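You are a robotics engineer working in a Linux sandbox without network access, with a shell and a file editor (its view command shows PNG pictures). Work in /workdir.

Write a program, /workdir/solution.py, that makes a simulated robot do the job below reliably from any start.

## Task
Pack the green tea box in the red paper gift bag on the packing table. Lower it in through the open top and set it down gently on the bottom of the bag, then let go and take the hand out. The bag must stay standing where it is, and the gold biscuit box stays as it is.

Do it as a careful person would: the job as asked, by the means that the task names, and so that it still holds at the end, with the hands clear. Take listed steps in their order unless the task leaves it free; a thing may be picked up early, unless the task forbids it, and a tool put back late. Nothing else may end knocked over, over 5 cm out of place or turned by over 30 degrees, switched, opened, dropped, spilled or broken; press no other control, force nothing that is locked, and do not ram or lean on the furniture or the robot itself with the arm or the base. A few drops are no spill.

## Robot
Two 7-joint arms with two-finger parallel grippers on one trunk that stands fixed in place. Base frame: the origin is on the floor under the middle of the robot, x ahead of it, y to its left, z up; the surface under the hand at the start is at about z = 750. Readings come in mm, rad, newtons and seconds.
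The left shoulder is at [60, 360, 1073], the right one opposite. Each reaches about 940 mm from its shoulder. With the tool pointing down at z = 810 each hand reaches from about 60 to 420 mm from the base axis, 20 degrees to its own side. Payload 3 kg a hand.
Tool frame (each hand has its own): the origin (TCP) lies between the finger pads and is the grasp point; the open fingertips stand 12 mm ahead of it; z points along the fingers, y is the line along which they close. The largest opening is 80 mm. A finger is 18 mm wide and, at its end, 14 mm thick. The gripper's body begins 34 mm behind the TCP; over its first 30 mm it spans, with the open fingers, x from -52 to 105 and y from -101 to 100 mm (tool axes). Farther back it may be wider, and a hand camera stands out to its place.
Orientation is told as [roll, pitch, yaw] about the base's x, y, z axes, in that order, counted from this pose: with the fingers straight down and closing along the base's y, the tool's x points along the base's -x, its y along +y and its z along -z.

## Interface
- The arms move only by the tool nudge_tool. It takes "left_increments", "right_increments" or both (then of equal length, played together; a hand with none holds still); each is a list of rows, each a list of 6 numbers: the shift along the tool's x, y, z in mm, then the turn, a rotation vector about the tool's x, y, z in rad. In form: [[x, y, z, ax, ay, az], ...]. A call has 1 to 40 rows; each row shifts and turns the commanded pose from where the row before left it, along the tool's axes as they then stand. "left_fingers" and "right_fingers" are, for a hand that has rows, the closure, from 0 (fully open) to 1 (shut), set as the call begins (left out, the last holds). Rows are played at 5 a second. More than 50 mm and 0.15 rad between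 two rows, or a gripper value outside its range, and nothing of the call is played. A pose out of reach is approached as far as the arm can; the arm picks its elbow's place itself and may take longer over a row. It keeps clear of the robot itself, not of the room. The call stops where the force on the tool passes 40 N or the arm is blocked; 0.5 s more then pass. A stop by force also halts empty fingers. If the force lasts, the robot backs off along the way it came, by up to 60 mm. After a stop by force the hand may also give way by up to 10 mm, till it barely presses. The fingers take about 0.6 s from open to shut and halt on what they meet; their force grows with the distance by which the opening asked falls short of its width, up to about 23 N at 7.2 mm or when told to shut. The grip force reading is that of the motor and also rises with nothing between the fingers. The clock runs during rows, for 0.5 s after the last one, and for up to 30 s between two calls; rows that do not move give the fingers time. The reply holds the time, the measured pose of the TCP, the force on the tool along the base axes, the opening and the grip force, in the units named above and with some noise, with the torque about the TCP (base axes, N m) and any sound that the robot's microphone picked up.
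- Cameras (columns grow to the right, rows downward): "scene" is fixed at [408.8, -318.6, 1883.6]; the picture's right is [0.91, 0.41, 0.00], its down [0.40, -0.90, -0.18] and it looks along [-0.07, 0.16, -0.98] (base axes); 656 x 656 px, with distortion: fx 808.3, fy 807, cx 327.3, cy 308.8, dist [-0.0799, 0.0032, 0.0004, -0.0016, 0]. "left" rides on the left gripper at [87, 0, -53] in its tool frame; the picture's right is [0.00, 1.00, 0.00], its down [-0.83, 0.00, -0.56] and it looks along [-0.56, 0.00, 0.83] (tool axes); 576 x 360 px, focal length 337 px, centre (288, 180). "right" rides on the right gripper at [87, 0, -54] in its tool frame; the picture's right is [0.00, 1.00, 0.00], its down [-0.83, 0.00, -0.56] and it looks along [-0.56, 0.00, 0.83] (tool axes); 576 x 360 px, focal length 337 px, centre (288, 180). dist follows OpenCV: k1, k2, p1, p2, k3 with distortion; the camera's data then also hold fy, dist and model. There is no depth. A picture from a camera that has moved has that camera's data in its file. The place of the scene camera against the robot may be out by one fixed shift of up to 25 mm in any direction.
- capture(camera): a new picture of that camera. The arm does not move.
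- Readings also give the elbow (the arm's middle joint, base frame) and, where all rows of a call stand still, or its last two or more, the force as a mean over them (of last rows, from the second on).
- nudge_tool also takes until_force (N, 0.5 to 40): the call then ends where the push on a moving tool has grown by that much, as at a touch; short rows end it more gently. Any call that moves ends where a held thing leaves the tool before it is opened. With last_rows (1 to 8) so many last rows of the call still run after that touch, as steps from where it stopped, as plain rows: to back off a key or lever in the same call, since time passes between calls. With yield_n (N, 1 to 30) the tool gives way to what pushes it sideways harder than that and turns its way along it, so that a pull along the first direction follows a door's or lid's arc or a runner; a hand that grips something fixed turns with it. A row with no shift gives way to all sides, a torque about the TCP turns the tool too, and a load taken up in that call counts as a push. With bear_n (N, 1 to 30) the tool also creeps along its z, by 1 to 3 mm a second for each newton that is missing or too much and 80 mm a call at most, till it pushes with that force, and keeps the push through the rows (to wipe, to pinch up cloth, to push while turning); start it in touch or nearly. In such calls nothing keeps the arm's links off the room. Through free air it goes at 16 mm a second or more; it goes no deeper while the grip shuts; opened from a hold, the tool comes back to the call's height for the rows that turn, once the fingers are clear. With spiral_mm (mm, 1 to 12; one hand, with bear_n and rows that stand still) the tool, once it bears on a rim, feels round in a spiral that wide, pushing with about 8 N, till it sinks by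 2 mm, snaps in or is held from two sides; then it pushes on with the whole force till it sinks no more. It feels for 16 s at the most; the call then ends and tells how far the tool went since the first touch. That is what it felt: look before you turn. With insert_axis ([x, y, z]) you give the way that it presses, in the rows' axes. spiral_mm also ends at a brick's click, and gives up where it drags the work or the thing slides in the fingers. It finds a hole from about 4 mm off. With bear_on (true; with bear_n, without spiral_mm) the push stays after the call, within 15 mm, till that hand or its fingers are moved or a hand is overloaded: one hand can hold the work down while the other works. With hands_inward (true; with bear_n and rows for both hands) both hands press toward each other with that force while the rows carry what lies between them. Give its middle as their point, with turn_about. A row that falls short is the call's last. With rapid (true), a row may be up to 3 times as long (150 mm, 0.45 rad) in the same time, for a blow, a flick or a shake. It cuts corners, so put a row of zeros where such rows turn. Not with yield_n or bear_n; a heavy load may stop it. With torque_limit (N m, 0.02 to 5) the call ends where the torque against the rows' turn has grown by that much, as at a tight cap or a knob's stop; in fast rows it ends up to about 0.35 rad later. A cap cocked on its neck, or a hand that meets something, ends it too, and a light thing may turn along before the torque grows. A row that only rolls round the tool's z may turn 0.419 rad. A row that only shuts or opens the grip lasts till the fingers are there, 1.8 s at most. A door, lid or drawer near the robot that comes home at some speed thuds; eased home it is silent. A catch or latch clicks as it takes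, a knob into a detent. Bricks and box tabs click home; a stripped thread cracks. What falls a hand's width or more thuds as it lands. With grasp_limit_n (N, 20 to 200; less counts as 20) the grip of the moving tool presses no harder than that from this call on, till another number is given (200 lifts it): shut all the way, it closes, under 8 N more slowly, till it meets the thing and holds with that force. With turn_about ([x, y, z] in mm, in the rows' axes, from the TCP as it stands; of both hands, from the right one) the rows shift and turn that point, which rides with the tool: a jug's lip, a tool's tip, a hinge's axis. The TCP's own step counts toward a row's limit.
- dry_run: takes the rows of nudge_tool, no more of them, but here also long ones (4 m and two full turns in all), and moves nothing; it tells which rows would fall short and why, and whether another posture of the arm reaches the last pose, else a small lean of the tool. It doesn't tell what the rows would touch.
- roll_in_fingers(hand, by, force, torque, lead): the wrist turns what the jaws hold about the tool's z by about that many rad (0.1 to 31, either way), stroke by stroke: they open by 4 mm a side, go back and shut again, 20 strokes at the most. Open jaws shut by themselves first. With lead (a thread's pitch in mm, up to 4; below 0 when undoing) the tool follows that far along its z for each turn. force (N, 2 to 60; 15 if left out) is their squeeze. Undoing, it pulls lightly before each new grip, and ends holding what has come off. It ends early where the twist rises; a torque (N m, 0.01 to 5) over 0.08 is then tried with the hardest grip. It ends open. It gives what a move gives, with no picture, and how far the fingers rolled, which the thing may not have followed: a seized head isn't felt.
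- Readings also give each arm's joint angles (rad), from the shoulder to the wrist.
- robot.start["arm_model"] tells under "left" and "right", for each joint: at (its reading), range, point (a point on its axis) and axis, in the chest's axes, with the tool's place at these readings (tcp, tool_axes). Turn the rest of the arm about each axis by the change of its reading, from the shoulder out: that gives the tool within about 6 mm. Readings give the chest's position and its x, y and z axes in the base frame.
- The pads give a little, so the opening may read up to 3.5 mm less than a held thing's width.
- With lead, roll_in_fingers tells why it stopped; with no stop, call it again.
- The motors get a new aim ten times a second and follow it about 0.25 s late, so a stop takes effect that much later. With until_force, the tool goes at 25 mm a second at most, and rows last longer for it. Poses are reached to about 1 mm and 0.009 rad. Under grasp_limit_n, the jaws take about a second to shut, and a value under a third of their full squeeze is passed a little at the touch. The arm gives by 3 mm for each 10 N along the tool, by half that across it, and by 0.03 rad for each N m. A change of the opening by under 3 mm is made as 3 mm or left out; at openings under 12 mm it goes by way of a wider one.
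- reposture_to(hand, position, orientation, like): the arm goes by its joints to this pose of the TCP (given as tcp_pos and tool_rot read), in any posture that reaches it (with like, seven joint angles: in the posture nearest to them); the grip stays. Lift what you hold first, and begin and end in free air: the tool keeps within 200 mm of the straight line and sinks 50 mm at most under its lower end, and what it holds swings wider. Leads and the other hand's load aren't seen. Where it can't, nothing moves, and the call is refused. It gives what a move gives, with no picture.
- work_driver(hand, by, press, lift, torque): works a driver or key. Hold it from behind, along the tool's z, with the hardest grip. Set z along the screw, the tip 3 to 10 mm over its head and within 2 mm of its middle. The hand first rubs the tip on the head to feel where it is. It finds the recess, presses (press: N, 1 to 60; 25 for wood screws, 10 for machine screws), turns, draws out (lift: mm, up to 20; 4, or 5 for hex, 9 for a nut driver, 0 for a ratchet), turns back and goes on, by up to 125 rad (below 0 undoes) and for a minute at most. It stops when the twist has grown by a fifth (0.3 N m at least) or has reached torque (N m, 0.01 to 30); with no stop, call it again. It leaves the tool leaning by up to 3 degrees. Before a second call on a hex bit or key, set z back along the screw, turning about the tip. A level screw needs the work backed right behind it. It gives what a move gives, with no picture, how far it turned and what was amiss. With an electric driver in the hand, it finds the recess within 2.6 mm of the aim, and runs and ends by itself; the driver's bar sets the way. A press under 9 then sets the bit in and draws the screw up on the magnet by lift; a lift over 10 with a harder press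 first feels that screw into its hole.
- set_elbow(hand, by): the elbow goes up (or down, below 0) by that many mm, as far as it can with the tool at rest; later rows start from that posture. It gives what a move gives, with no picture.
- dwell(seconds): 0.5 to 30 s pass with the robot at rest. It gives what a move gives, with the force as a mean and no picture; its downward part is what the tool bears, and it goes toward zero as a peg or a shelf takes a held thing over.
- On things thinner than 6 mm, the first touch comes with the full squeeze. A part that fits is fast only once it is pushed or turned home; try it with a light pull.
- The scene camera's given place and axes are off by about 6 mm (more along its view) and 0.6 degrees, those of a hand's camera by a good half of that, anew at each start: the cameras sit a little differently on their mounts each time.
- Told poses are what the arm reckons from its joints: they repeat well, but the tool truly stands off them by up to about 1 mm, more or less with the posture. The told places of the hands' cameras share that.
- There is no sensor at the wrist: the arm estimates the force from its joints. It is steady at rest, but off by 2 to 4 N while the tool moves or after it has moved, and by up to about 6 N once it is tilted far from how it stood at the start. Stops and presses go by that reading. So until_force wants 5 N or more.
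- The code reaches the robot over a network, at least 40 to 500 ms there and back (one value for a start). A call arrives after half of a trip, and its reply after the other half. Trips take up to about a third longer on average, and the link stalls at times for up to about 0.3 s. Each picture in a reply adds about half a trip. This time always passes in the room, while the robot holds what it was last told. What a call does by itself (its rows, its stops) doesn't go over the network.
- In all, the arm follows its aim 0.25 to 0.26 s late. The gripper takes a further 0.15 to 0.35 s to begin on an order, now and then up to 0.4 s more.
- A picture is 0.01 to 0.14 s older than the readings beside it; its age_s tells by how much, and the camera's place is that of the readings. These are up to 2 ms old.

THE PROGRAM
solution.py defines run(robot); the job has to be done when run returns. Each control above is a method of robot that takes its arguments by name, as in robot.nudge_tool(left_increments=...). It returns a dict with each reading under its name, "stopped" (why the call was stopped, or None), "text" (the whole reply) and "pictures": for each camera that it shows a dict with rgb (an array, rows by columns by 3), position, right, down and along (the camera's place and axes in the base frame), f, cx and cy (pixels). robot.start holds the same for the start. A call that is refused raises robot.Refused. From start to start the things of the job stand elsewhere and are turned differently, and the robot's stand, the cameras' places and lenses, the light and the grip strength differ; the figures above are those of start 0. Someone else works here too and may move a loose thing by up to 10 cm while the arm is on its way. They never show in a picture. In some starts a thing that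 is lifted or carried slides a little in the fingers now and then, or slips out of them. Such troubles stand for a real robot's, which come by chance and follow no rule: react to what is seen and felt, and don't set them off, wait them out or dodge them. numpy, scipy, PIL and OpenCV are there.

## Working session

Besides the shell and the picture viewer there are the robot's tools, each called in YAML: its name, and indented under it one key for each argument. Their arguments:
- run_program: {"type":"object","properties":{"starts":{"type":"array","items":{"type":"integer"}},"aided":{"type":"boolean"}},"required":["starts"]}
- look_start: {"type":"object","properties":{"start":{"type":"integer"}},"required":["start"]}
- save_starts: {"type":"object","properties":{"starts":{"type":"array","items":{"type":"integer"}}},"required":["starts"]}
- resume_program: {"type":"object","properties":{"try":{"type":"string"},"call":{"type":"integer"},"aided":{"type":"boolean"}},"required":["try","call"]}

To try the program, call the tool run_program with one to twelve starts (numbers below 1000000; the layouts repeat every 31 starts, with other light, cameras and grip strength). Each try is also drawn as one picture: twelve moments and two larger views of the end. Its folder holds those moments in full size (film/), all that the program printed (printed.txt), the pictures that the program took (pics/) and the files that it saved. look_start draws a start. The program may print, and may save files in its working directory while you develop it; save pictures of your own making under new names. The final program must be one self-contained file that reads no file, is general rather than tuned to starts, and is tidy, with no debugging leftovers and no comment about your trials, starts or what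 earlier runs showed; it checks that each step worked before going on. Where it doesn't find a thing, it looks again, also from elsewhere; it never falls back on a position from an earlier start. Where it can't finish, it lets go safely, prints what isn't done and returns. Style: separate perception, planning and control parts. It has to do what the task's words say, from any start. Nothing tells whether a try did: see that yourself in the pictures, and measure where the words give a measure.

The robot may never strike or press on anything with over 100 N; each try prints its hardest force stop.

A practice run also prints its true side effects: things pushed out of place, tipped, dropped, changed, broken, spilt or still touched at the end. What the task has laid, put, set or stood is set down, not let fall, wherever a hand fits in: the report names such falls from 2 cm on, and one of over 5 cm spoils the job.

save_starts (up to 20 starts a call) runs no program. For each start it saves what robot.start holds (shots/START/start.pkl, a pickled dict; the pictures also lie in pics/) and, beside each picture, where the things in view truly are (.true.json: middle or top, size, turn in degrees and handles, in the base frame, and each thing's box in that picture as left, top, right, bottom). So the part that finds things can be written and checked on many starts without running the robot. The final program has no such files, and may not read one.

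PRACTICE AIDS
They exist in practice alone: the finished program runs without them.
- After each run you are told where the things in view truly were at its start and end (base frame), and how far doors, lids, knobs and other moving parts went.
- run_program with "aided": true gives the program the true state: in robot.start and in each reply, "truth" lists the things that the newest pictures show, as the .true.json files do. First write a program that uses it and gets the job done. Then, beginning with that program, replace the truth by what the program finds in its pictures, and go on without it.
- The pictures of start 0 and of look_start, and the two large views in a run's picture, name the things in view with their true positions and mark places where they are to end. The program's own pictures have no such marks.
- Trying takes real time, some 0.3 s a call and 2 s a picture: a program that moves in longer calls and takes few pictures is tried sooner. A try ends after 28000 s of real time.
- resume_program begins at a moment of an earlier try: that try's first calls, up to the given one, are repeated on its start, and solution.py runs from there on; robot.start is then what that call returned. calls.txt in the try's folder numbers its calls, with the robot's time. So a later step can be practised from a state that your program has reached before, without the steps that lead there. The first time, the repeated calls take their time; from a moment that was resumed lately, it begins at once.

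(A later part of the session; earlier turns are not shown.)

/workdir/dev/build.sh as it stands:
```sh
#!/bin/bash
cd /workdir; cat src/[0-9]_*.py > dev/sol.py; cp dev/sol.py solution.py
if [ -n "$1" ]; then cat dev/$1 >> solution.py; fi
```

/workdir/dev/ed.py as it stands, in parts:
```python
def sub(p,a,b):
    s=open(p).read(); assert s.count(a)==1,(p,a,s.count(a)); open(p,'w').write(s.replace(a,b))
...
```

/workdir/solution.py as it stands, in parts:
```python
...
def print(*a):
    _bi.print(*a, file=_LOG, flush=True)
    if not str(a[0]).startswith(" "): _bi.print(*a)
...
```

```bash
cd /workdir; sed -n 1,340p src/2_planning.py
```

```text
# ======================================================================================================
# Planning
# ======================================================================================================

FULL_OPENING = 80.0
CAMERA_IN_TOOL = np.array([87.0, 0.0, -54.0])
CAMERA_SLANT = np.radians(34.2)     # between the hand camera's view and the fingers
LOOK_AHEAD = np.radians(8.5)        # the middle of the picture's free part lies this far above its centre
TRAVEL_Z = RIM_Z + 45.0             # the lowest point of hand and load stays above this on the way
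FLOORS = (TABLE_Z + 20.0, TABLE_Z + 150.0, TRAVEL_Z)    # a load goes no higher than it has to
PARKING_Z, PARKING_RADIUS = RIM_Z + 280.0, 320.0        # of an idle hand, from its shoulder
PILLAR_SIZE = (150.0, 150.0, 480.0)                     # what of an arm stays round its shoulder in any posture
STAND_OFF = 85.0                    # from where a grasp is checked, along the fingers
RELEASE_OPENING = 56.0
AMPLE = 12.0                        # the room left to things that are not to be touched
MARGINS = ((AMPLE, 6.0), (1.0,), (-8.0,))               # less will do where things stand too close for more

PACKING_LEAN = np.radians(22.0)
PACKING_OFFSET, PACKING_DEPTH = 28.0, 9.0     # the grip's place: behind the box's middle, below its top
ENTRY_ALONG = 56.0                            # the hand passes between the cord handle and the bag's end

# The way in: the TCP's place across the bag, its height, and how much of an eased lean may still be left.
# The box enters in the middle, the hand steps back to let the camera in, then forward for its rear housing.
ENTRY = ((-28, 460, 1.0), (-28, 370, 0.8), (-28, 310, 0.45), (-51, 292, 0), (-51, 268, 0), (-39, 248, 0), (-39, 225, 0),
         (-43, 180, 0))

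# Tipping a flat box up: one fingertip hooks behind it while the other presses on its top. Each row holds the
# box's turn, the hook's shift outward and upward from its circle round the front edge, and the hand's roll.
HOOK = np.array([0.0, -40.0, 12.0])
HOOK_BEARING, HOOK_RADIUS, PIVOT_AHEAD = np.radians(19.8), 95.7, 50.0
TIPPING = ((0, -13, 5, -9), (0, 0, 5, -9), (0, 0, -8.5, -9), (0, 0, -8.5, -9), (12, 0, -8.5, 3), (24, 0, -8, 15),
           (36, 0, -5, 27), (48, 0, -1, 35), (60, 0, 0, 36), (72, 0, 2, 36), (86, 0, 6, 36))

# Dragging a box under the fingertips: they lean, so as to bear on it with an edge, and turn it only along a wide bend.
FINGERTIP = np.array([9.0, 7.0, 12.0])
DRAG_OPENINGS, DRAG_BEND = (64.0, 30.0), 120.0

# Spheres (x, y, z, radius) in the tool's frame: palm, rear housing, camera and flange; one finger; the wrist.
HAND_SPHERES = np.array([*([0, y, z, 26] for y in (-76, -38, 0, 38, 76) for z in (-61, -88)),
                         [-40, 0, -65, 23], [92.5, 0, -68, 18.5], [55, 0, -85, 12], [0, 70, -133, 27], [0, -70, -133, 27],
                         [0, 0, -140, 46], [0, 0, -190, 50], [0, 0, -240, 50]], float)
FINGER_SPHERES = np.array([*([x, 7, z, 7] for x in (-3, 3) for z in (4, -7)), [0, 11, -19, 10], [0, 15, -31, 11]], float)
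BOX_EDGES = np.array([p for p in product(np.linspace(-0.5, 0.5, 5), repeat=3) if np.sum(np.abs(p) == 0.5) > 1])


@dataclass
class Scene:
    bag: Bag = None
    tea: Block = None
    gold: Block = None
    clutter: Clutter = None

    @property
    def bystanders(self):
        """What no part of the robot may touch while it handles the tea box."""
        return [thing for thing in (self.bag and self.bag.block, self.gold, self.clutter) if thing]

    @property
    def everything(self):
        return self.bystanders + [self.tea] * bool(self.tea)


def as_spheres(points):
    return np.column_stack([points, np.zeros(len(points))])


def edge_spheres(box):
    return as_spheres(box.centre + (BOX_EDGES * box.size) @ box.axes.T)


def hand_spheres(pose, opening):
    finger = FINGER_SPHERES + [0, opening / 2, 0, 0]
    spheres = np.vstack([HAND_SPHERES, finger, finger * [1, -1, 1, 1]])
    return np.column_stack([pose.point + spheres[:, :3] @ pose.axes.T, spheres[:, 3]])


def lowest(spheres):
    return np.min(spheres[:, 2] - spheres[:, 3])


def gap_to(spheres, obstacles):
    return min((np.min(obstacle.distance(spheres[:, :3]) - spheres[:, 3]) for obstacle in obstacles), default=np.inf)


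def gap_between(spheres, others):
    return np.min(cdist(spheres[:, :3], others[:, :3]) - spheres[:, 3:] - others[:, 3])


def first_of(plans):
    return next(filter(None, plans), None)


# ---- One arm -----------------------------------------------------------------------------------------

class Chain:
    """The kinematics of one arm."""

    def __init__(self, hand, model, chest, joints, tool):
        self.hand, self.tool = hand, Frame(np.zeros(3), np.eye(3))
        self.outward = 1.0 if hand == "left" else -1.0
        self.rest = np.array(model["at"], float)
        self.points = chest.point + np.array(model["point"]) @ chest.axes.T
        self.axes = np.array(model["axis"]) @ chest.axes.T
        self.axes /= np.linalg.norm(self.axes, axis=1, keepdims=True)
        self.low, self.high = (np.array(model["range"]) + [0.15, -0.15]).T
        self.middle = (self.low + self.high) / 2
        self.low[[3, 5]] = 0.62, 0.2        # a straight elbow or wrist can't follow a line
        self.pillars = [Block.resting(self.shoulder * [1, side, 1], 0.0, PILLAR_SIZE) for side in (1, -1)]
        self.twists = np.zeros((len(self.rest), 4, 4))
        self.twists[:, :3, :3] = np.cross(np.eye(3), self.axes[:, None])
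        self.twists[:, :3, 3] = np.cross(self.points, self.axes)
        moved = self.forward(joints)[2]
        self.tool = Frame((tool.point - moved.point) @ moved.axes, moved.axes.T @ tool.axes)
        points, _, stretched = self.forward(np.where(np.arange(len(joints)) == 3, self.low, joints))
        self.span, self.wrist = np.linalg.norm(points[5] - self.shoulder), (points[5] - stretched.point) @ stretched.axes

    @property
    def shoulder(self):
        return self.points[0]

    def forward(self, joints):
        """The points and axes of the joints, and the tool's frame."""
        angles = (joints - self.rest)[:, None, None]
        turns = np.eye(4) + np.sin(angles) * self.twists + (1 - np.cos(angles)) * (self.twists @ self.twists)
        links = np.array(list(accumulate(turns, np.matmul)))
        turned, shifts = links[:, :3, :3], links[:, :3, 3]
        return ((turned @ self.points[..., None])[..., 0] + shifts, (turned @ self.axes[..., None])[..., 0],
                Frame(turned[-1] @ self.tool.point + shifts[-1], turned[-1] @ self.tool.axes))

    def is_too_far(self, pose):
        """Whether the wrist would have to be farther from the shoulder than the arm is long."""
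        x, y, z = (self.shoulder - pose.point) @ pose.axes
        return np.hypot(np.hypot(x, y) - np.hypot(*self.wrist[:2]), z - self.wrist[2]) > self.span + 3.0

    def track(self, joints, pose, length=500.0):
        """The nearest joints that give the pose, or None."""
        for _ in range(10):
            points, axes, tool = self.forward(joints)
            error = np.concatenate([(pose.point - tool.point) / length, cv2.Rodrigues(pose.axes @ tool.axes.T)[0][:, 0]])
            if np.linalg.norm(error) < 2e-3:
                return joints
            jacobian = np.hstack([np.cross(axes, tool.point - points) / length, axes]).T
            joints = joints + jacobian.T @ np.linalg.solve(jacobian @ jacobian.T + 1e-4 * np.eye(6), error)
        return None

    def link_spheres(self, joints):
        points, axes, _ = self.forward(joints)
        wrist, bulge = points[5], -78 * self.outward * axes[5]
        along_forearm = np.linspace(points[3], wrist, 5)[:-1] + np.outer([0, 0.2, 0.6, 0.9], bulge)
        centres = np.vstack([np.linspace(points[0], points[2], 4)[1:], along_forearm, wrist, wrist + bulge / 2, wrist + bulge])
        return np.column_stack([centres, [70] * 3 + [70, 60, 45, 42] + [52] * 3])


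@dataclass(frozen=True, eq=False)
class Stance:
    """An arm's state: where it is, how far its fingers are open and what they hold, in the tool's frame."""
    chain: Chain
    pose: Pose
    joints: np.ndarray
    opening: float = FULL_OPENING
    load: Block = None

    def tool_spheres(self, pose):
        """Hand and load, were the hand in that pose."""
        hand = hand_spheres(pose, self.opening)
        return np.vstack([hand, edge_spheres(self.load.carried_by(pose))]) if self.load else hand

    @cached_property
    def spheres(self):
        return np.vstack([self.tool_spheres(self.pose), self.chain.link_spheres(self.joints)])

    @property
    def room_to_pillars(self):
        """What is left over the room that hand and wrist need from them."""
        hand, wrist = self.spheres[:len(HAND_SPHERES)], self.spheres[-3:]
        return min(gap_to(hand, self.chain.pillars) - 50.0, gap_to(wrist, self.chain.pillars) - 10.0)

    def above(self, pose, floor=TRAVEL_Z):
        """That pose, raised as far as hand and load need to be above the floor."""
        return pose.shifted(max(floor - lowest(self.tool_spheres(pose)), 0) * UP)


@dataclass
class Motion:
    start: Stance
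    waypoints: list
    stances: list     # close together along the way

    @property
    def hand(self):
        return self.start.chain.hand

    @property
    def end(self):
        return self.stances[-1]

    @property
    def spheres(self):
        return np.vstack([stance.spheres for stance in self.stances])

    def keeps_clear(self, obstacles, margin):
        """Whether it stays that far from each obstacle, or draws away from one that it begins nearer to."""
        for obstacle in obstacles:
            at_start = gap_to(self.start.spheres, [obstacle]) - 1.0
            for stance in self.stances:
                gone = flat_distance(stance.pose.point, self.start.pose.point)
                if gap_to(stance.spheres, [obstacle]) < min(margin, at_start + 0.1 * gone):
                    return False
        return (lowest(self.spheres) > TABLE_Z - 10.0
                and min(stance.room_to_pillars for stance in self.stances) > min(0.0, self.start.room_to_pillars - 1.0))


def follow(stance, waypoints):
    """The motion along the waypoints, or None if the arm can't make it."""
    if any(map(stance.chain.is_too_far, waypoints)):
        return None
    low, high = np.minimum(stance.chain.low, stance.joints - 0.02), np.maximum(stance.chain.high, stance.joints + 0.02)
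    stances = [stance]
    for waypoint in waypoints:
        for pose in stances[-1].pose.steps_to(waypoint, 25.0 if stance.load else 50.0, 0.25):
            joints = stance.chain.track(stances[-1].joints, pose)
            if joints is None or np.any((joints < low) | (joints > high)):
                return None
            stances.append(replace(stance, pose=pose, joints=joints))
    return Motion(stance, list(waypoints), stances[1:])


def repostured(stance, swivel):
    """The same pose, reached from the arm's plainest posture with the upper arm turned by swivel; or None."""
    chain = stance.chain
    joints = np.array([azimuth(stance.pose.point - chain.shoulder) - swivel, 0.0, swivel, 1.6, 0.0, 1.5, chain.middle[6]])
    motion = follow(replace(stance, pose=Pose.of(chain.forward(joints)[2]), joints=joints), [stance.pose])
    return motion and motion.end


# ---- Free motions ------------------------------------------------------------------------------------

def plan_travel(stance, goal, obstacles, margin=AMPLE, floor=TRAVEL_Z):
    """Up to the floor, over and down to the goal, turning whichever way round the wrist allows."""
    start, end = stance.above(stance.pose, floor), stance.above(goal, floor)
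    if stance.chain.is_too_far(goal) or stance.chain.is_too_far(end):
        return None
    short = wrap(end.heading - start.heading)
    inward = at_height(stance.chain.shoulder - (start.point + end.point) / 2, 0)
    swings = [short] + [short - np.copysign(2 * np.pi, short)] * (floor >= TRAVEL_Z)
    for detour, swing in product((0.0, 0.2, -0.3), swings):
        over = [start.towards(end, share, swing).shifted(np.sin(np.pi * share) * detour * inward) for share in np.linspace(0, 1, 7)]
        motion = follow(stance, [stance.above(pose, floor) for pose in over] + [goal])
        if motion and motion.keeps_clear(obstacles, margin):
            return motion
    return None


def can_leave(stance, way, obstacles, margin):
    """Whether the arm can go that way and then straight up."""
    motion = follow(stance, way + [stance.above(way[-1])])
    return bool(motion) and motion.keeps_clear(obstacles, margin)


def plan_stroke(stance, way, obstacles, margin):
    """The motion along that way, if it keeps clear and the arm can rise from its end."""
    motion = follow(stance, way)
    clear = motion and motion.keeps_clear(obstacles, margin) and can_leave(motion.end, way[-1:], obstacles, margin)
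    return motion if clear else None


def plan_lift(stance, obstacles):
    """Take hand and load up over the bag's height, drifting away from whatever stands close."""
    def crowding(motion):
        gaps = np.array([gap_to(passing.spheres, obstacles) for passing in motion.stances])
        return np.sum(np.maximum(25.0 - gaps, 0) ** 2) + flat_distance(stance.pose.point, motion.end.pose.point)

    drifts = [np.zeros(3)] + [25.0 * direction(stance.pose.heading + k * np.pi / 4) for k in range(8)]
    motions = (follow(stance, [pose, stance.above(pose)]) for pose in (stance.pose.shifted(d + 60 * UP) for d in drifts))
    return min(filter(None, motions), key=crowding, default=None)


def look_pose(target, heading, distance, slant):
    """The pose whose camera sees the target from that distance, and that far from straight above on its own side."""
    pose = Pose(target + distance * (np.cos(slant) * UP + np.sin(slant) * direction(heading)),
                heading, slant - CAMERA_SLANT + LOOK_AHEAD)
    return pose.shifted(-pose.axes @ CAMERA_IN_TOOL)


def plan_look(stances, target, headings, distance, obstacles):
    """A motion to see the target from as nearly above as an arm can; earlier stances are preferred."""
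    for slants, stance in product(((0, -12, 12), (-24, 24, -36, 36)), stances):
        near_first = sorted(headings, key=lambda heading: abs(wrap(heading - stance.pose.heading)))
        for slant, heading in product(np.radians(slants), near_first):
            motion = plan_travel(stance, stance.above(look_pose(target, heading, distance, slant), TRAVEL_Z + 30), obstacles)
            if motion:
                return motion
    return None


def plan_giving_way(idle, busy, swept, obstacles, margin):
    """The shortest motion that takes the idle arm out of the space that the busy one is going to sweep.

    The hand ends high and near its own shoulder, where no furniture stands; it rises last if the busy arm is above it.
    """
    shoulder = at_height(idle.chain.shoulder, PARKING_Z)
    bearing, needed = azimuth(idle.pose.point - shoulder), min(margin, gap_between(idle.spheres, busy.spheres)) - 10
    for swing, turn in product(idle.chain.outward * np.radians(np.arange(0, 130, 10)), (0.0, 1.0, -1.0)):
        pose = Pose(shoulder + PARKING_RADIUS * direction(bearing + swing), idle.pose.heading + swing + turn, 0.0)
        if gap_between(idle.tool_spheres(pose), swept) < margin + 30:
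            continue
        for z in (PARKING_Z, idle.above(pose.raised_to(TRAVEL_Z)).point[2]):
            away = plan_travel(idle, pose.raised_to(z), obstacles)
            motion = away and follow(idle, away.waypoints + [pose])
            if motion and gap_between(motion.end.spheres, swept) > margin and gap_between(motion.spheres, busy.spheres) > needed:
                return motion
    return None


# ---- Picking up and putting down ---------------------------------------------------------------------

@dataclass(frozen=True, eq=False)
class Grip:
    """How the fingers take a resting box across its width."""
    heading: float      # about the box's length, one way or the other
    lean: float
    offset: float       # of the TCP from the box's middle, away from the camera
    depth: float        # of the TCP below the box's top
    opening: float

    def on(self, box):
        heading = self.heading + wrap(box.yaw - self.heading, np.pi)
        top = box.centre + box.size[2] / 2 * UP
        return Pose(top - self.offset * direction(heading) - self.depth * UP, heading, self.lean)


@dataclass
class Pick:
    grip: Grip
    approach: Motion
    descent: Motion
    loaded: Stance


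def hand_sweep(pose, opening):
```

```bash
cd /workdir; sed -n 341,700p src/2_planning.py
```

```text
    """The space that the open hand needs between a pose and its stand-off."""
    return np.vstack([hand_spheres(pose.backed(back), opening) for back in np.linspace(0, STAND_OFF, 7)])


def hand_fits(grip, scene, margin):
    spheres = hand_sweep(grip.on(scene.tea), grip.opening)
    return gap_to(spheres, scene.bystanders) > margin and gap_to(spheres, [scene.tea]) > 2.0


def plan_pick(stance, grip, scene, margin):
    if not hand_fits(grip, scene, margin):
        return None
    pose = grip.on(scene.tea)
    approach = plan_travel(replace(stance, opening=grip.opening), pose.backed(STAND_OFF), scene.everything, margin)
    descent = approach and follow(approach.end, [pose])
    if not descent or not descent.keeps_clear(scene.bystanders, margin):
        return None
    return Pick(grip, approach, descent, replace(descent.end, opening=scene.tea.size[1], load=scene.tea.seen_from(pose)))


def resting_pose(pose, load):
    """That pose at the height at which the load touches the table."""
    return pose.shifted((TABLE_Z - load.carried_by(pose).corners[:, 2].min()) * UP)


def level_lean(pose, load):
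    """The lean nearest to the pose's at which the load stands level."""
    height_axis = load.carried_by(pose).axes[:, 2]
    return pose.lean - wrap(np.arctan2(height_axis @ direction(pose.heading), height_axis[2]), np.pi / 2)


def as_resting(box):
    """A level box with its sides named as it rests."""
    upward = int(np.argmax(np.abs(box.axes[2])))
    length, width = sorted(set(range(3)) - {upward}, key=lambda axis: -box.size[axis])
    return Block.resting(box.centre, azimuth(box.axes[:, length]), tuple(box.size[axis] for axis in (length, width, upward)))


def has_room_to_put(pose, load, obstacles, margin):
    resting = resting_pose(pose, load)
    return gap_to(np.vstack([hand_sweep(resting, RELEASE_OPENING), edge_spheres(load.carried_by(resting))]), obstacles) > margin


def plan_put(stance, pose, obstacles, margin, floor):
    """Carry the load to just above where it rests with the hand in that pose."""
    if not has_room_to_put(pose, stance.load, obstacles, margin):
        return None
    resting = resting_pose(pose, stance.load)
    motion = plan_travel(stance, resting.shifted(15 * UP), obstacles, margin, floor)
    freed = motion and replace(motion.end, opening=RELEASE_OPENING, load=None)
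    return motion if freed and can_leave(freed, [resting, resting.backed(STAND_OFF)], obstacles, margin) else None


# ---- Into the bag ------------------------------------------------------------------------------------

@dataclass(frozen=True, eq=False)
class Entry:
    """One of the ways into the bag."""
    side: int           # towards which end
    twist: float        # turns the camera towards the bag's middle
    ease: float         # less lean above the bag, where the arm reaches less far

    def waypoints(self, bag, lean=PACKING_LEAN):
        heading = bag.yaw + np.pi / 2 + self.side * self.twist
        return [Pose(bag.point(self.side * ENTRY_ALONG, across - 60 * np.sin(self.ease * share), height),
                     heading, lean - self.ease * share) for across, height, share in ENTRY]


@dataclass
class Packing:
    entry: Entry
    carry: Motion
    descent: Motion
    rim_gap: float      # between wrist and rim when the box stands on the bottom


def plan_packing(stance, scene):
    """Carry the held box over the bag and lower it to the bottom, by the plainest way that leaves the wrist room."""
    rim, packings = as_spheres(scene.bag.rim_points + 4 * UP), []
    for ease, twist in product(np.radians([0, 10, 20]), np.radians([5, 13])):
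        for entry in (Entry(side, twist, ease) for side in (1, -1)):
            waypoints = entry.waypoints(scene.bag)
            carry = plan_travel(stance, waypoints[0], scene.bystanders)
            descent = carry and follow(carry.end, waypoints[1:] + [resting_pose(waypoints[-1], stance.load)])
            if descent:
                packings.append(Packing(entry, carry, descent, gap_between(stance.chain.link_spheres(descent.end.joints), rim)))
        if any(packing.rim_gap > -4.0 for packing in packings):
            break
    return max((packing for packing in packings if packing.rim_gap > -10.0), key=lambda packing: packing.rim_gap, default=None)


def packing_grips(box):
    return [Grip(box.yaw + flip, PACKING_LEAN, PACKING_OFFSET, PACKING_DEPTH, opening)
            for opening, flip in product((70.0, 54.0), (0.0, np.pi))]


def packing_hands(stances, scene):
    """The hands that could lower the box into the bag from one of these stances."""
    box = Block.resting(np.zeros(2), 0.0, UPRIGHT)
    load = box.seen_from(packing_grips(box)[0].on(box))
    return [hand for hand in HANDS if any(plan_packing(replace(stance, opening=UPRIGHT[1], load=load), scene)
                                          for stance in stances if stance.chain.hand == hand)]


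# ---- The next step -----------------------------------------------------------------------------------

@dataclass
class Pack:
    """Take the upright box into the bag."""
    pick: Pick
    lift: Motion


@dataclass
class Move:
    """Take the box and put it down elsewhere or another way up."""
    pick: Pick
    carry: Motion


@dataclass
class Tip:
    """Turn the flat box, which is too wide to grip, onto its side."""
    approach: Motion
    stroke: Motion
    after: Block


@dataclass
class Drag:
    """Slide the box over the table under the fingertips."""
    approach: Motion
    stroke: Motion
    after: Block


def shifting_grips(box):
    """Grips for taking the box elsewhere as it is, the plainest first, each with the lean at which it is let go."""
    holds = sorted(product((0, -20, 20, -35, 35, -50), (0, 18, -18, 35, -35)), key=lambda hold: abs(hold[0]) + abs(hold[1]))
    return [(Grip(box.yaw + flip, np.radians(lean), offset, depth, opening), np.radians(lean))
            for (opening, depth), (lean, offset), flip in product(((70.0, 14.0), (54.0, 9.0)), holds, (0.0, np.pi))]


def standing_grips(box):
    """Grips near one end of a box on its side, each with the lean at which the box then stands upright."""
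    return [(Grip(box.yaw + flip, np.radians(lean), -np.sign(lean) * 45.0, 22.0, opening), np.radians(lean - np.sign(lean) * 90))
            for opening, lean, flip in product((70.0, 56.0), (-45, -55, -35, 35), (0.0, np.pi))]


def tipping_way(box, outward, side):
    pivot = at_height(box.centre, TABLE_Z) + PIVOT_AHEAD * direction(outward)
    way = []
    for turn, ahead, higher, roll in TIPPING:
        bearing = HOOK_BEARING + np.radians(turn)
        hook = pivot + (ahead - HOOK_RADIUS * np.cos(bearing)) * direction(outward) + (higher + HOOK_RADIUS * np.sin(bearing)) * UP
        pose = Pose(hook, outward + side * np.pi / 2, 0.0, side * np.radians(roll))
        way.append(pose.shifted(-pose.axes @ (HOOK * [1, side, 1])))
    return way


def pressing_poses(box, opening):
    """Poses in which both fingertips touch the box's top, the most central and upright first."""
    spots = [box.axes @ [along, across, box.size[2] / 2] for along, across in product((0, 40, -40), (0, 22, -22))]
    for spot, lean, bearing in product(sorted(spots, key=np.linalg.norm), np.radians([15, -15, 30, -30, 45, -45]),
                                       np.radians(np.arange(90, 450, 30))):
        pose = Pose(box.centre + spot, box.yaw + bearing, lean)
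        tips = pose.point + np.outer([1, -1], (opening / 2 + FINGERTIP[1]) * pose.axes[:, 1])
        if np.all(box.distance(tips - 10 * UP) < -5.0):
            yield pose.shifted(-pose.axes @ (FINGERTIP * [np.sign(lean), 0, 1]))


def sliding_path(box, goal):
    turn = wrap(goal.yaw - box.yaw, np.pi)
    return [Block.resting(box.centre + share * (goal.centre - box.centre), box.yaw + share * turn, box.size)
            for share in np.linspace(0, 1, 9)]


def can_slide(box, goal, obstacles):
    """Whether the way is long enough for the turn, and leaves room or at least no less than there is."""
    if flat_distance(box.centre, goal.centre) < 20 + DRAG_BEND * abs(wrap(goal.yaw - box.yaw, np.pi)):
        return False
    gaps = (gap_to(edge_spheres(block), obstacles) for block in sliding_path(box, goal))
    needed = min(AMPLE / 2, next(gaps) - 1.0)
    return all(gap > needed for gap in gaps)


class StepPlanner:
    """Finds the step that takes the tea box on: from flat to its side, from there upright, from there into the bag.

    Where there is no room or no reach for that, the box is first shifted to a place that has both.
    """

    def __init__(self, stances, packers):
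        self.stances, self.packing_stances = stances, [stance for stance in stances if stance.chain.hand in packers]

    def next_step(self, scene):
        plans = {UPRIGHT: (self.packing, self.shifting), ON_SIDE: (self.standing_up, self.shifting, self.dragging),
                 FLAT: (self.tipping, self.dragging)}[scene.tea.size]
        return first_of(plan(scene, margin) for margins in MARGINS for plan in plans for margin in margins)

    def is_ready(self, scene):
        """Whether the box could be taken on from there with room to spare."""
        if scene.tea.size == ON_SIDE:
            return any(self.picks(standing_grips(scene.tea), scene, AMPLE + 5))
        return bool((self.packing if scene.tea.size == UPRIGHT else self.tipping)(scene, AMPLE + 5))

    @staticmethod
    def free_places(scene, size, stances):
        """Places on the bare table for a box of that size within easy reach of those arms; near and roomy ones first."""
        places = level_grid(30.0, TABLE_Z).reshape(-1, 3)
        reach = cdist(places[:, :2], [stance.chain.shoulder[:2] for stance in stances])
        room = np.min([thing.distance(places) for thing in scene.bystanders], axis=0) - np.hypot(*size[:2]) / 2
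        cost = np.linalg.norm(places - scene.tea.centre, axis=1) + np.interp(room, (0.0, 60.0, 130.0), (270.0, 90.0, 0.0))
        usable = np.any((reach > 330) & (reach < 690), axis=1) & (room > 5.0)
        return places[usable][np.argsort(cost[usable])]

    def packing(self, scene, margin):
        for stance in self.packing_stances:
            grips = sorted(packing_grips(scene.tea), key=lambda grip: (-grip.opening, abs(wrap(grip.heading - stance.pose.heading))))
            for grip in grips:
                pick = plan_pick(stance, grip, scene, margin)
                lift = pick and plan_lift(pick.loaded, scene.bystanders)
                if lift and plan_packing(lift.end, scene):
                    return Pack(pick, lift)
        return None

    def picks(self, grips, scene, margin):
        """The first few picks from each stance with those grips, each with its lean for letting go."""
        for stance in self.stances:
            picks = ((plan_pick(stance, grip, scene, margin), lean) for grip, lean in grips)
            yield from islice((pair for pair in picks if pair[0]), 2)

    def endings(self, loaded, lean, scene):
        """Poses at which the held box can be let go, each with the scene that it leaves."""
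        size = as_resting(loaded.load.carried_by(replace(loaded.pose, lean=lean))).size
        next_grips = {UPRIGHT: packing_grips, ON_SIDE: lambda box: [grip for grip, _ in standing_grips(box)]}[size]
        for place, swing in product(self.free_places(scene, size, self.packing_stances)[:60], np.radians([0, 45, -45, 90, -90])):
            pose = Pose(np.zeros(3), loaded.pose.heading + swing, lean)
            pose = pose.shifted(place - at_height(loaded.load.carried_by(pose).centre, 0))
            after = replace(scene, tea=Block.resting(place, pose.heading, size))
            if ((size != scene.tea.size or displacement(after.tea, scene.tea, 65.0) > 20.0)
                    and has_room_to_put(pose, loaded.load, scene.bystanders, AMPLE)
                    and any(hand_fits(grip, after, AMPLE + 5) for grip in next_grips(after.tea))):
                yield pose, after

    def moving(self, grips, scene, margin):
        choices = ((pick, *ending) for pick, lean in self.picks(grips, scene, margin)
                   for ending in islice(self.endings(pick.loaded, lean, scene), 50))
        for floor, same_choices in zip(FLOORS, tee(choices, len(FLOORS))):
            for pick, pose, after in same_choices:
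                carry = plan_put(pick.loaded, pose, scene.bystanders, AMPLE, floor)
                if carry and self.is_ready(after):
                    return Move(pick, carry)
        return None

    def shifting(self, scene, margin):
        return self.moving(shifting_grips(scene.tea), scene, margin)

    def standing_up(self, scene, margin):
        return self.moving(standing_grips(scene.tea), scene, margin)

    def stroking(self, way, opening, scene, margin):
        """The approach to a way of the open fingers and the stroke along it, or None."""
        stances = [replace(stance, opening=opening) for stance in self.stances if not any(map(stance.chain.is_too_far, way))]
        if not stances or gap_to(np.vstack([hand_spheres(pose, opening) for pose in way]), scene.bystanders) < margin:
            return None
        for chain in dict.fromkeys(stance.chain for stance in stances):
            plainest = repostured(Stance(chain, way[0], chain.rest), 0.0)
            for stance in stances if plainest and follow(plainest, way[1:]) else ():
                approach = stance.chain is chain and plan_travel(stance, way[0], scene.everything, margin)
                stroke = approach and plan_stroke(approach.end, way[1:], scene.bystanders, margin)
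                if stroke:
                    return approach, stroke
        return None

    def tipping(self, scene, margin):
        box = scene.tea
        landings = {outward: Block.resting(box.centre + (PIVOT_AHEAD + 30) * direction(outward), box.yaw, ON_SIDE)
                    for outward in (box.yaw + np.pi / 2, box.yaw - np.pi / 2)}
        room = {outward: gap_to(edge_spheres(landed), scene.bystanders) for outward, landed in landings.items()}
        for outward, side in product(sorted(room, key=room.get, reverse=True), (1, -1)):
            way = tipping_way(box, outward, side)
            way = [way[0].shifted(STAND_OFF * UP), *way, way[-1].shifted(STAND_OFF * UP)]
            motions = room[outward] > max(margin, 1.0) and self.stroking(way, FULL_OPENING, scene, margin)
            if motions:
                return Tip(*motions, landings[outward])
        return None

    def drag_goals(self, scene):
        """Where the box could slide to: best to where it can be taken on, else to one slide short of that, else to more room."""
        box, obstacles, direct, indirect = scene.tea, scene.bystanders, [], []
        for place, turn in product(self.free_places(scene, box.size, self.stances)[:150], np.radians([0, 30, -30, 60, -60, 89])):
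            goal = Block.resting(place, box.yaw + turn, box.size)
            if can_slide(box, goal, obstacles):
                direct.append(goal)
                if self.is_ready(replace(scene, tea=goal)):
                    yield goal
            else:
                indirect.append(goal)
        targets = list(islice((goal for goal in indirect if self.is_ready(replace(scene, tea=goal))), 6))
        yield from islice((goal for goal in direct if any(can_slide(goal, target, obstacles) for target in targets)), 20)
        rooms = {goal: gap_to(edge_spheres(goal), obstacles) for goal in [box] + direct}
        yield from sorted((goal for goal in direct if rooms[goal] > rooms[box] + 15), key=rooms.get, reverse=True)[:20]

    def dragging(self, scene, margin):
        presses = list(islice(((opening, pose) for opening in DRAG_OPENINGS for pose in pressing_poses(scene.tea, opening)
                               if not all(stance.chain.is_too_far(pose) for stance in self.stances)
                               and gap_to(hand_sweep(pose, opening), scene.bystanders) > margin), 80))
        for goal in islice(self.drag_goals(scene), 40) if presses else ():
            for opening, pose in presses:
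                way = [pose.going_with(scene.tea, box) for box in sliding_path(scene.tea, goal)]
                motions = self.stroking([pose.backed(STAND_OFF), *way, way[-1].shifted(STAND_OFF * UP)], opening, scene, margin)
                if motions:
                    return Drag(*motions, goal)
        return None


def poses_to_put_back(stance, taken_from, scene):
    """Where a held box can be let go: where it came from, or else at the nearest free places."""
    yield taken_from
    endings = StepPlanner([stance], [stance.chain.hand]).endings(stance, level_lean(taken_from, stance.load), scene)
    yield from (pose for pose, _ in islice(endings, 20))
```

```bash
cd /workdir; cat src/3_control.py src/4_job.py
```

```text
# ======================================================================================================
# Control
# ======================================================================================================

ROWS_PER_CALL = 40
TOOL_AT_ZERO = np.diag([-1.0, 1.0, -1.0])
GUARD_FORCE, TOUCH_FORCE, DRAG_FORCE = 10.0, 6.0, 12.0

# The longest shift and turn of one row.
EMPTY_PACE, LOADED_PACE, GENTLE_PACE = (40.0, 0.13), (25.0, 0.08), (12.0, 0.06)
TIP_PACE, DRAG_PACE, CAREFUL_PACE, TOUCH_PACE = (5.0, 0.06), (2.5, 0.025), (5.0, 0.03), (1.5, 0.03)


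class Setback(Exception):
    """A step did not turn out as it should."""


class Slip(Setback):
    def __init__(self, place):
        super().__init__("the box slipped out of the fingers")
        self.place = place


class Body:
    """Moves the arms and keeps their readings."""

    def __init__(self, robot):
        self.robot, self.readings = robot, robot.start
        chest = Frame(np.array(robot.start["chest position"], float), np.array(robot.start["chest axes"], float).T)
        self.chains = {hand: Chain(hand, robot.start["arm_model"][hand], chest, self.joints(hand), self.tool(hand))
                       for hand in HANDS}
        self.loads = dict.fromkeys(HANDS)

    def tool(self, hand):
        axes = Rotation.from_euler("xyz", self.readings[f"{hand}_tool_rot"]).as_matrix() @ TOOL_AT_ZERO
        return Frame(np.array(self.readings[f"{hand}_tcp_pos"], float), axes)

    def pose(self, hand):
        return Pose.of(self.tool(hand))

    def opening(self, hand):
        return self.readings[f"{hand}_gripper_width"]

    def joints(self, hand):
        return np.array(self.readings[f"{hand}_joint angles"], float)

    def stance(self, hand):
        return Stance(self.chains[hand], self.pose(hand), self.joints(hand), self.opening(hand), self.loads[hand])

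    def grips_box(self, hand):
        return abs(self.opening(hand) - UPRIGHT[1]) < 6.0

    def picture(self, camera):
        return self.robot.capture(camera=camera)["pictures"][camera]

    def command(self, control, **arguments):
        """Gives the reason for a stop, or None."""
        try:
            self.readings = control(**arguments)
        except self.robot.Refused as refusal:
            raise Setback(f"a move was refused ({refusal})") from refusal
        for holder in HANDS:
            if self.loads[holder] and not self.grips_box(holder):
                self.loads[holder] = None
                raise Slip(self.tool(holder).point)
        return self.readings["stopped"]

    def nudge(self, hand, rows, **options):
        return self.command(self.robot.nudge_tool, **{f"{hand}_increments": rows}, **options)

    def assume(self, stance):
        """Change to that posture of the arm; the hand ends where it is."""
        hand = stance.chain.hand
        if np.abs(stance.joints - self.joints(hand)).max() > 0.1:
            stopped = self.command(self.robot.reposture_to, hand=hand, like=stance.joints.tolist(),
                                   position=self.readings[f"{hand}_tcp_pos"], orientation=self.readings[f"{hand}_tool_rot"])
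            if stopped:
                raise Setback(f"the {hand} arm did not change its posture ({stopped})")

    def play(self, hand, waypoints, pace, **options):
        """Go along the waypoints; gives why the hand did not get to their end, or None."""
        poses = [self.pose(hand)]
        for waypoint in waypoints:
            poses += poses[-1].steps_to(waypoint, *pace)
        for first in range(0, len(poses) - 1, ROWS_PER_CALL):
            part = poses[first:first + ROWS_PER_CALL + 1]
            rows = [[*map(float, (b.point - a.point) @ a.axes), *map(float, turn_vector(a.axes.T @ b.axes))]
                    for a, b in zip(part, part[1:])]
            stopped = self.nudge(hand, rows, **options)
            if stopped:
                return stopped
            tool = self.tool(hand)
            if np.linalg.norm(tool.point - part[-1].point) > 10 or np.linalg.norm(turn_vector(tool.axes.T @ part[-1].axes)) > 0.05:
                return "the arm fell short"
        return None

    def move(self, hand, waypoints, pace=None, **options):
        stopped = self.play(hand, waypoints, pace or (LOADED_PACE if self.loads[hand] else EMPTY_PACE), **options)
        if stopped:
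            raise Setback(f"a move of the {hand} hand ended early ({stopped})")

    def feel_along(self, hand, waypoints):
        self.move(hand, waypoints, CAREFUL_PACE, until_force=GUARD_FORCE)

    def back_off(self, hand, distance):
        self.move(hand, [self.pose(hand).backed(distance)], LOADED_PACE)

    def set_fingers(self, hand, opening):
        self.loads[hand] = None
        for _ in range(3):
            if abs(self.opening(hand) - opening) < 2.0:
                return
            self.nudge(hand, [[0.0] * 6] * 4, **{f"{hand}_fingers": 1 - opening / FULL_OPENING})
        raise Setback("the fingers did not open")

    def take(self, hand, load):
        self.nudge(hand, [[0.0] * 6] * 5, **{f"{hand}_fingers": 1.0})
        if not self.grips_box(hand):
            raise Setback("the fingers did not close on the box")
        self.loads[hand] = load

    def touch_down(self, hand, slack):
        """Lower the load until it stands at the table's height; it may have slid down in the fingers by slack."""
        resting, height = resting_pose(self.pose(hand), self.loads[hand]), np.inf
        for _ in range(4):
            stopped = self.play(hand, [resting.shifted(-6 * UP)], TOUCH_PACE, until_force=TOUCH_FORCE)
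            before, height = height, self.tool(hand).point[2] - resting.point[2]
            if height < 3.0 or (height < slack and before - height < 2.0):
                return
        raise Setback(f"the box did not come to stand ({stopped})")


# ======================================================================================================
# The job
# ======================================================================================================

MOST_ROUNDS, MOST_SETBACKS_IN_A_ROW = 60, 6
SEARCH_PLACES = [np.array([x, y, TABLE_Z]) for x in (500.0, 800.0) for y in (0.0, 350.0, -350.0, 650.0)]
ALL_ROUND = np.pi / 2 * np.arange(4)

# The looks at the tea box: how far aside in x and y, from what distance, and the match that will do.
TEA_LOOKS = ((0, 0, 400, 0.85), (0, 0, 400, 0.85), (60, 0, 450, 0.85), (-60, 0, 450, 0.8), (0, 60, 450, 0.7), (0, 0, 370, 0.7))


class Job:
    def __init__(self, robot):
        self.body, self.scene = Body(robot), Scene()
        self.mounts = dict.fromkeys(("scene", *HANDS), np.zeros(6))
        self.uncalibrated = set(HANDS)
        self.hands = list(HANDS)        # in the order of preference
        self.packers = []               # those that reach into the bag
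        self.table_views = []           # by the free hands since the last setback
        self.taken_from = None          # the hand's pose at the last grasp
        self.set_down_in_bag = False
        self.note_roughly([self.view(camera, picture) for camera, picture in robot.start["pictures"].items()])

    # ---- Looking ----

    def view(self, camera, picture=None):
        view = View(picture or self.body.picture(camera), camera in HANDS, self.mounts[camera])
        if camera in self.uncalibrated and self.body.opening(camera) > FULL_OPENING - 2:
            mount = fit_mount(view.mounted(np.zeros(6)), self.body.tool(camera), self.body.opening(camera))
            if mount is not None:
                self.mounts[camera] = view.mount = mount
                self.uncalibrated.remove(camera)
        if camera in HANDS and not self.body.loads[camera]:
            self.table_views.append(view)
        return view

    def note_roughly(self, views):
        """Fill in what is not known from the best of these pictures."""
        if not self.scene.bag:
            score, bag = max(map(guess_bag, views), key=lambda guess: guess[0])
            self.scene.bag = bag if score > 0.22 else None
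        if not self.scene.tea:
            self.scene.tea = best_box([sight_box(view, view.green, (UPRIGHT, ON_SIDE, FLAT)) for view in views], 0.45)
        if not self.scene.gold:
            self.scene.gold = best_box([sight_box(view, view.gold, (UPRIGHT,)) for view in views], 0.6)

    def look_at(self, target, headings, distance):
        """A picture from above by a free hand; None if none gets there."""
        stances = [stance for stance in self.stances() if not stance.load]
        motion = plan_look(stances, target, headings, distance, self.scene.everything)
        if not motion:
            return None
        self.travel(motion)
        return self.view(motion.hand)

    def search(self, name):
        """Look about until the bag or the tea box is known roughly."""
        if not getattr(self.scene, name):
            self.note_roughly([self.view(camera) for camera in ("scene", *HANDS)])
        for place in SEARCH_PLACES:
            if getattr(self.scene, name):
                return
            view = self.look_at(place, (0.0, np.pi), 600.0)
            self.note_roughly([view] * bool(view) + [self.view("scene")])
        if not getattr(self.scene, name):
            raise Setback(f"the {name} was not found")

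    def measure_bag(self):
        """Fit the bag's rim in a picture from above; gives that picture."""
        for distance in (310.0, 310.0, 340.0, 280.0):
            self.search("bag")
            guess = self.scene.bag
            self.choose_hands()
            view = self.look_at(guess.centre, guess.yaw + ALL_ROUND[1::2], distance)
            if not view:
                continue
            score, rough = guess_bag(view)
            fit = fit_rim(view, rough)
            if fit.match > 0.6 and fit.length > 600 and fit.ends > 60:
                self.scene.bag = fit.bag
                return view
            self.scene.bag = rough if score > 0.22 else None
        raise Setback("the bag's rim could not be made out")

    def measure_tea(self):
        """Fit the tea box in a picture from above, stepping aside if glare spoils the fit; gives that picture."""
        for aside_x, aside_y, distance, least_match in TEA_LOOKS:
            self.search("tea")
            guess = self.scene.tea
            view = self.look_at(guess.centre + [aside_x, aside_y, guess.size[2] / 2], guess.yaw + ALL_ROUND, distance)
            if not view:
                continue
            seen = sight_box(view, view.green, (UPRIGHT, ON_SIDE, FLAT))
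            self.scene.tea = best_box([seen], 0.45)
            if seen and seen.whole and seen.match > least_match and flat_distance(seen.block.centre, guess.centre) < 50:
                return view
        raise Setback("the tea box could not be made out")

    def measure_gold(self, view):
        """Fit the gold box in that picture, or in one of its own if it stands near the tea box and is not seen well."""
        def fits_in(view):
            seen = view and sight_box(view, view.gold, (UPRIGHT,))
            if seen and seen.match > 0.7 and (seen.whole or not self.scene.gold):
                self.scene.gold = seen.block
                return seen.whole
            return False

        if not fits_in(view) and self.scene.gold and flat_distance(self.scene.gold.centre, self.scene.tea.centre) < 250:
            fits_in(self.look_at(self.scene.gold.centre + UPRIGHT[2] / 2 * UP, self.scene.gold.yaw + ALL_ROUND, 400.0))

    def survey(self):
        """Measure the things anew; gives whether the tea box is seen in the bag."""
        view = self.measure_bag()
        seen = sight_box(view, view.green, (UPRIGHT, ON_SIDE, FLAT))
        if seen and self.scene.bag.holds(seen.block):
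            return True
        view = self.measure_tea()
        if self.scene.bag.holds(self.scene.tea):
            return True
        self.measure_gold(view)
        return False

    def check_load(self, hand):
        """See how the box sits in the fingers now; gives the picture."""
        view = self.view(hand)
        load = sight_held_box(view, self.body.tool(hand), self.body.loads[hand])
        if load:
            self.body.loads[hand] = load
        return view, bool(load)

    # ---- Moving ----

    def stances(self):
        """How the arms stand, and then the other postures that a free arm could change to."""
        present = [self.body.stance(hand) for hand in self.hands]
        others = [repostured(stance, swivel) for stance in present for swivel in (0.0, 0.5, -0.5) if not stance.load]
        return present + [stance for stance in others if stance]

    def choose_hands(self):
        """Prefer an arm that can pack, and of those the one nearer to its work."""
        self.packers = packing_hands(self.stances(), self.scene)
        things = [thing.centre for thing in (self.scene.bag, self.scene.tea) if thing]
        self.hands.sort(key=lambda hand: (hand not in self.packers,
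                                          max(flat_distance(self.body.chains[hand].shoulder, thing) for thing in things)))

    def make_room(self, *motions):
        """Take the other arm out of the way of these motions, if it is in it."""
        busy, other = self.body.stance(motions[0].hand), HANDS[1 - HANDS.index(motions[0].hand)]
        swept = np.vstack([motion.spheres for motion in motions])
        gap = gap_between(self.body.stance(other).spheres, swept)
        if gap > 35.0:
            return
        postures = [stance for stance in self.stances() if stance.chain.hand == other]
        motion = first_of(plan_giving_way(idle, busy, swept, self.scene.everything, margin)
                          for margin in (50.0, 15.0) if margin > gap for idle in postures)
        if motion:
            self.body.assume(motion.start)
            self.body.move(other, motion.waypoints)
        elif gap < 0:
            raise Setback("the other arm can't get out of the way")

    def travel(self, motion, *then, pace=None):
        self.make_room(motion, *then)
        self.body.assume(motion.start)
        self.body.move(motion.hand, motion.waypoints, pace)

    def come_close(self, approach, *then):
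        """Bring the open hand over the tea box and see that it is still where it was; gives the box."""
        self.body.set_fingers(approach.hand, approach.start.opening)
        self.travel(approach, *then)
        view = self.view(approach.hand)
        seen = refit_box(view, view.green, self.scene.tea, (40, 20, 12, 8))
        if seen.match < 0.6 or displacement(seen.block, self.scene.tea, 45.0) > 10:
            raise Setback("the tea box has moved")
        return seen.block

    def pick_up(self, pick, *then):
        """Close the fingers on the tea box; gives the hand."""
        body, hand = self.body, pick.approach.hand
        self.scene.tea = self.come_close(pick.approach, pick.descent, *then)
        pose = pick.grip.on(self.scene.tea)
        try:
            body.feel_along(hand, [pose.backed(STAND_OFF - 10), pose])
            expected = self.scene.tea.seen_from(body.tool(hand))
            between = sight_held_box(self.view(hand), body.tool(hand), expected)
            if not between or np.linalg.norm(between.centre - expected.centre) > 7:
                raise Setback("the tea box is not between the fingers")
            body.take(hand, replace(between, centre=between.centre * [1, 0, 1]))
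        except Setback:
            body.set_fingers(hand, pick.grip.opening)
            body.move(hand, [pose.backed(STAND_OFF)], GENTLE_PACE)
            raise
        self.taken_from = body.pose(hand)
        return hand

    def carry_to(self, hand, poses, planned=None):
        """Take the held box to just above the table, level, with the hand at the first of these places that will do."""
        stance = self.body.stance(hand)
        level = (replace(pose, lean=level_lean(pose, stance.load)) for pose in poses)
        motion = first_of(plan_put(stance, pose, self.scene.bystanders, margin, floor)
                          for pose in level for margins in MARGINS for floor in FLOORS for margin in margins) or planned
        if not motion:
            raise Setback("there is no room to put the box down")
        self.travel(replace(motion, start=stance), pace=GENTLE_PACE)

    def put_down(self, hand, poses, planned=None):
        """Stand the held box on the table with the hand at one of these places, and draw the hand back."""
        body = self.body
        self.carry_to(hand, poses, planned)
        self.check_load(hand)
        if abs(level_lean(body.pose(hand), body.loads[hand]) - body.pose(hand).lean) > np.radians(4):
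            self.carry_to(hand, [body.pose(hand)])
        self.let_go(hand, 12.0)
        body.back_off(hand, STAND_OFF)

    def let_go(self, hand, slack):
        self.body.touch_down(hand, slack)
        self.scene.tea = as_resting(self.body.loads[hand].carried_by(self.body.tool(hand)))
        self.body.set_fingers(hand, RELEASE_OPENING)

    def hover_over_bag(self, hand):
        """Carry the held box over the bag's mouth, following the bag if it has been moved; gives the way in.

        The box hides most of the rim from this hand's camera; where that leaves doubt, the free hand looks.
        """
        body, bag_steady = self.body, False
        for _ in range(3):
            bag, packing = self.scene.bag, plan_packing(body.stance(hand), self.scene)
            if not packing:
                raise Setback("the hand can't get into the bag from here")
            self.travel(packing.carry, packing.descent)
            view, load_seen = self.check_load(hand)
            lean = level_lean(packing.descent.end.pose, body.loads[hand])
            if not load_seen or abs(lean - PACKING_LEAN) > np.radians(6):
                raise Setback("the box has shifted in the fingers")
            if bag_steady or shows_in_place(view, bag):
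                return packing.entry.waypoints(bag, lean)
            self.measure_bag()
            bag_steady = displacement(self.scene.bag, bag, 100.0) < 10
        raise Setback("the bag is not where it was measured")

    # ---- Steps ----

    def pack(self, step):
        """Take the box, lower it to the bottom of the bag, let go and take the hand out."""
        body, hand = self.body, self.pick_up(step.pick, step.lift)
        body.move(hand, step.lift.waypoints[:1], GENTLE_PACE)
        body.move(hand, step.lift.waypoints[1:])
        way_in = self.hover_over_bag(hand)
        way_in.append(resting_pose(way_in[-1], body.loads[hand]).shifted(20 * UP))
        try:
            body.feel_along(hand, way_in)
            self.let_go(hand, 18.0)
            self.set_down_in_bag = True
        finally:
            height = body.pose(hand).point[2]
            body.move(hand, [pose for pose in reversed(way_in) if pose.point[2] > height], (8.0, 0.03))

    def move(self, step):
        self.put_down(self.pick_up(step.pick, step.carry), [step.carry.end.pose], step.carry)

    def begin_stroke(self, step):
        """Bring the fingertips over the box; gives the hand and its way, fitted to where the box is seen from there."""
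        seen = self.come_close(step.approach, step.stroke)
        return step.stroke.hand, [pose.going_with(self.scene.tea, seen) for pose in step.stroke.waypoints]

    def tip(self, step):
        hand, way = self.begin_stroke(step)
        self.body.feel_along(hand, way[:1])
        self.body.move(hand, way[1:], TIP_PACE)
        self.scene.tea = step.after

    def drag(self, step):
        """Bear on the box and slide it; if the fingertips catch on the way, the next step begins from there."""
        body, (hand, way) = self.body, self.begin_stroke(step)
        body.feel_along(hand, [way[0].backed(20.0)])
        if not body.play(hand, [way[0].backed(-8.0)], TOUCH_PACE, until_force=TOUCH_FORCE):
            raise Setback("the fingertips did not meet the box")
        under_hand = self.scene.tea.seen_from(body.tool(hand))
        body.play(hand, way[1:-1], DRAG_PACE, bear_n=DRAG_FORCE)
        self.scene.tea = as_resting(under_hand.carried_by(body.tool(hand)))
        body.play(hand, [body.pose(hand).shifted(STAND_OFF * UP)], LOADED_PACE)

    def choose_step(self):
        """Plan; if nothing can be done, see more of the table round the tea box and plan again."""
        for round_about in ((), ALL_ROUND):
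            for bearing in round_about:
                self.look_at(self.scene.tea.centre + 180 * direction(bearing), ALL_ROUND, 450.0)
            self.scene.clutter = Clutter(self.table_views, self.scene.tea)
            self.choose_hands()
            step = self.packers and StepPlanner(self.stances(), self.packers).next_step(self.scene)
            if step:
                return step
        raise Setback("no arm finds a way to take the box into the bag")

    def clear_hands(self):
        """Stand a held box down, open the fingers and take the hands up."""
        for hand in HANDS:
            if self.body.loads[hand]:
                self.put_down(hand, poses_to_put_back(self.body.stance(hand), self.taken_from, self.scene))
            self.body.set_fingers(hand, max(self.body.opening(hand), RELEASE_OPENING))
            stance = self.body.stance(hand)
            lift = lowest(stance.spheres[:len(HAND_SPHERES)]) < RIM_Z and plan_lift(stance, self.scene.everything)
            if lift:
                self.travel(lift)

    # ---- The whole ----

    def run(self):
        setbacks = 0
        for _ in range(MOST_ROUNDS):
            try:
                self.clear_hands()
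                if self.survey():
                    print("The tea box is packed in the bag." if self.set_down_in_bag else
                          "Not done: the tea box is in the bag, but it fell in and was not set down.")
                    return
                step = self.choose_step()
                {Pack: self.pack, Move: self.move, Tip: self.tip, Drag: self.drag}[type(step)](step)
                setbacks = 0
            except Slip as slip:
                print(f"Setback: {slip}.")
                self.scene.tea, self.table_views = Block.resting(slip.place, 0.0, UPRIGHT), []
            except Setback as setback:
                print(f"Setback: {setback}.")
                setbacks, self.table_views = setbacks + 1, []
                if setbacks == MOST_SETBACKS_IN_A_ROW:
                    break
        self.give_up()

    def give_up(self):
        try:
            self.clear_hands()
        except Setback as setback:
            print(f"The hands could not be cleared: {setback}.")
        print("Not done: the tea box is not packed in the bag.")


def run(robot):
    Job(robot).run()
```

```bash
cd /workdir; cp -r src dev/src_v7; cat dev/build.sh; cat dev/ed.py; bash dev/build.sh; python3 - <<'E'
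import ast,re,collections
src=open('solution.py').read()
t=ast.parse(src)
names=collections.Counter(re.findall(r'[A-Za-z_][A-Za-z_0-9]*',re.sub(r'#.*','',re.sub(r'""".*?"""','',src,flags=re.S))))
defs=set()
for n in ast.walk(t):
    if isinstance(n,(ast.FunctionDef,ast.ClassDef)): defs.add(n.name)
    if isinstance(n,ast.Name) and isinstance(n.ctx,ast.Store): defs.add(n.id)
    if isinstance(n,ast.Attribute) and isinstance(n.ctx,ast.Store): defs.add(n.attr)
    if isinstance(n,ast.arg): defs.add(n.arg)
    if isinstance(n,ast.alias): defs.add((n.asname or n.name).split('.')[0])
print('once:',[d for d in sorted(defs) if names[d]<2])
# locals stored but never loaded
for f in ast.walk(t):
    if isinstance(f,ast.FunctionDef):
        st={n.id for n in ast.walk(f) if isinstance(n,ast.Name) and isinstance(n.ctx,ast.Store)}|{a.arg for a in f.args.args}
        ld={n.id for n in ast.walk(f) if isinstance(n,ast.Name) and isinstance(n.ctx,ast.Load)}
        u=st-ld-{'_','self'}
        if u: print(f.name,u)
L=src.split('\n')
print(collections.Counter(min(len(l)//5*5,135) for l in L if len(l)>=120))
for i,l in enumerate(L):
    if len(l)>128: print(i+1,len(l),l)
E
python3 -m pyflakes solution.py 2>&1 | head
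```

```text
#!/bin/bash
cd /workdir; cat src/[0-9]_*.py > dev/sol.py; cp dev/sol.py solution.py
if [ -n "$1" ]; then cat dev/$1 >> solution.py; fi
def sub(p,a,b):
    s=open(p).read(); assert s.count(a)==1,(p,a,s.count(a)); open(p,'w').write(s.replace(a,b))
def between(p,a,b,new):
    s=open(p).read(); i=s.index(a); j=s.index(b,i) if b else len(s); open(p,'w').write(s[:i]+new+s[j:])
H,V,P,C,J='src/0_head.py','src/1_perception.py','src/2_planning.py','src/3_control.py','src/4_job.py'
once: []
Counter({120: 29, 125: 16, 130: 4})
825 132         over = [start.towards(end, share, swing).shifted(np.sin(np.pi * share) * detour * inward) for share in np.linspace(0, 1, 7)]
888 129             if motion and gap_between(motion.end.spheres, swept) > margin and gap_between(motion.spheres, busy.spheres) > needed:
1064 129     return [(Grip(box.yaw + flip, np.radians(lean), -np.sign(lean) * 45.0, 22.0, opening), np.radians(lean - np.sign(lean) * 90))
1073 131         hook = pivot + (ahead - HOOK_RADIUS * np.cos(bearing)) * direction(outward) + (higher + HOOK_RADIUS * np.sin(bearing)) * UP
1137 133             grips = sorted(packing_grips(scene.tea), key=lambda grip: (-grip.opening, abs(wrap(grip.heading - stance.pose.heading))))
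1155 129         for place, swing in product(self.free_places(scene, size, self.packing_stances)[:60], np.radians([0, 45, -45, 90, -90])):
1208 129         """Where the box could slide to: best to where it can be taken on, else to one slide short of that, else to more room."""
1210 129         for place, turn in product(self.free_places(scene, box.size, self.stances)[:150], np.radians([0, 30, -30, 60, -60, 89])):
1335 131             if np.linalg.norm(tool.point - part[-1].point) > 10 or np.linalg.norm(turn_vector(tool.axes.T @ part[-1].axes)) > 0.05:
python3.13: No module named pyflakes
```

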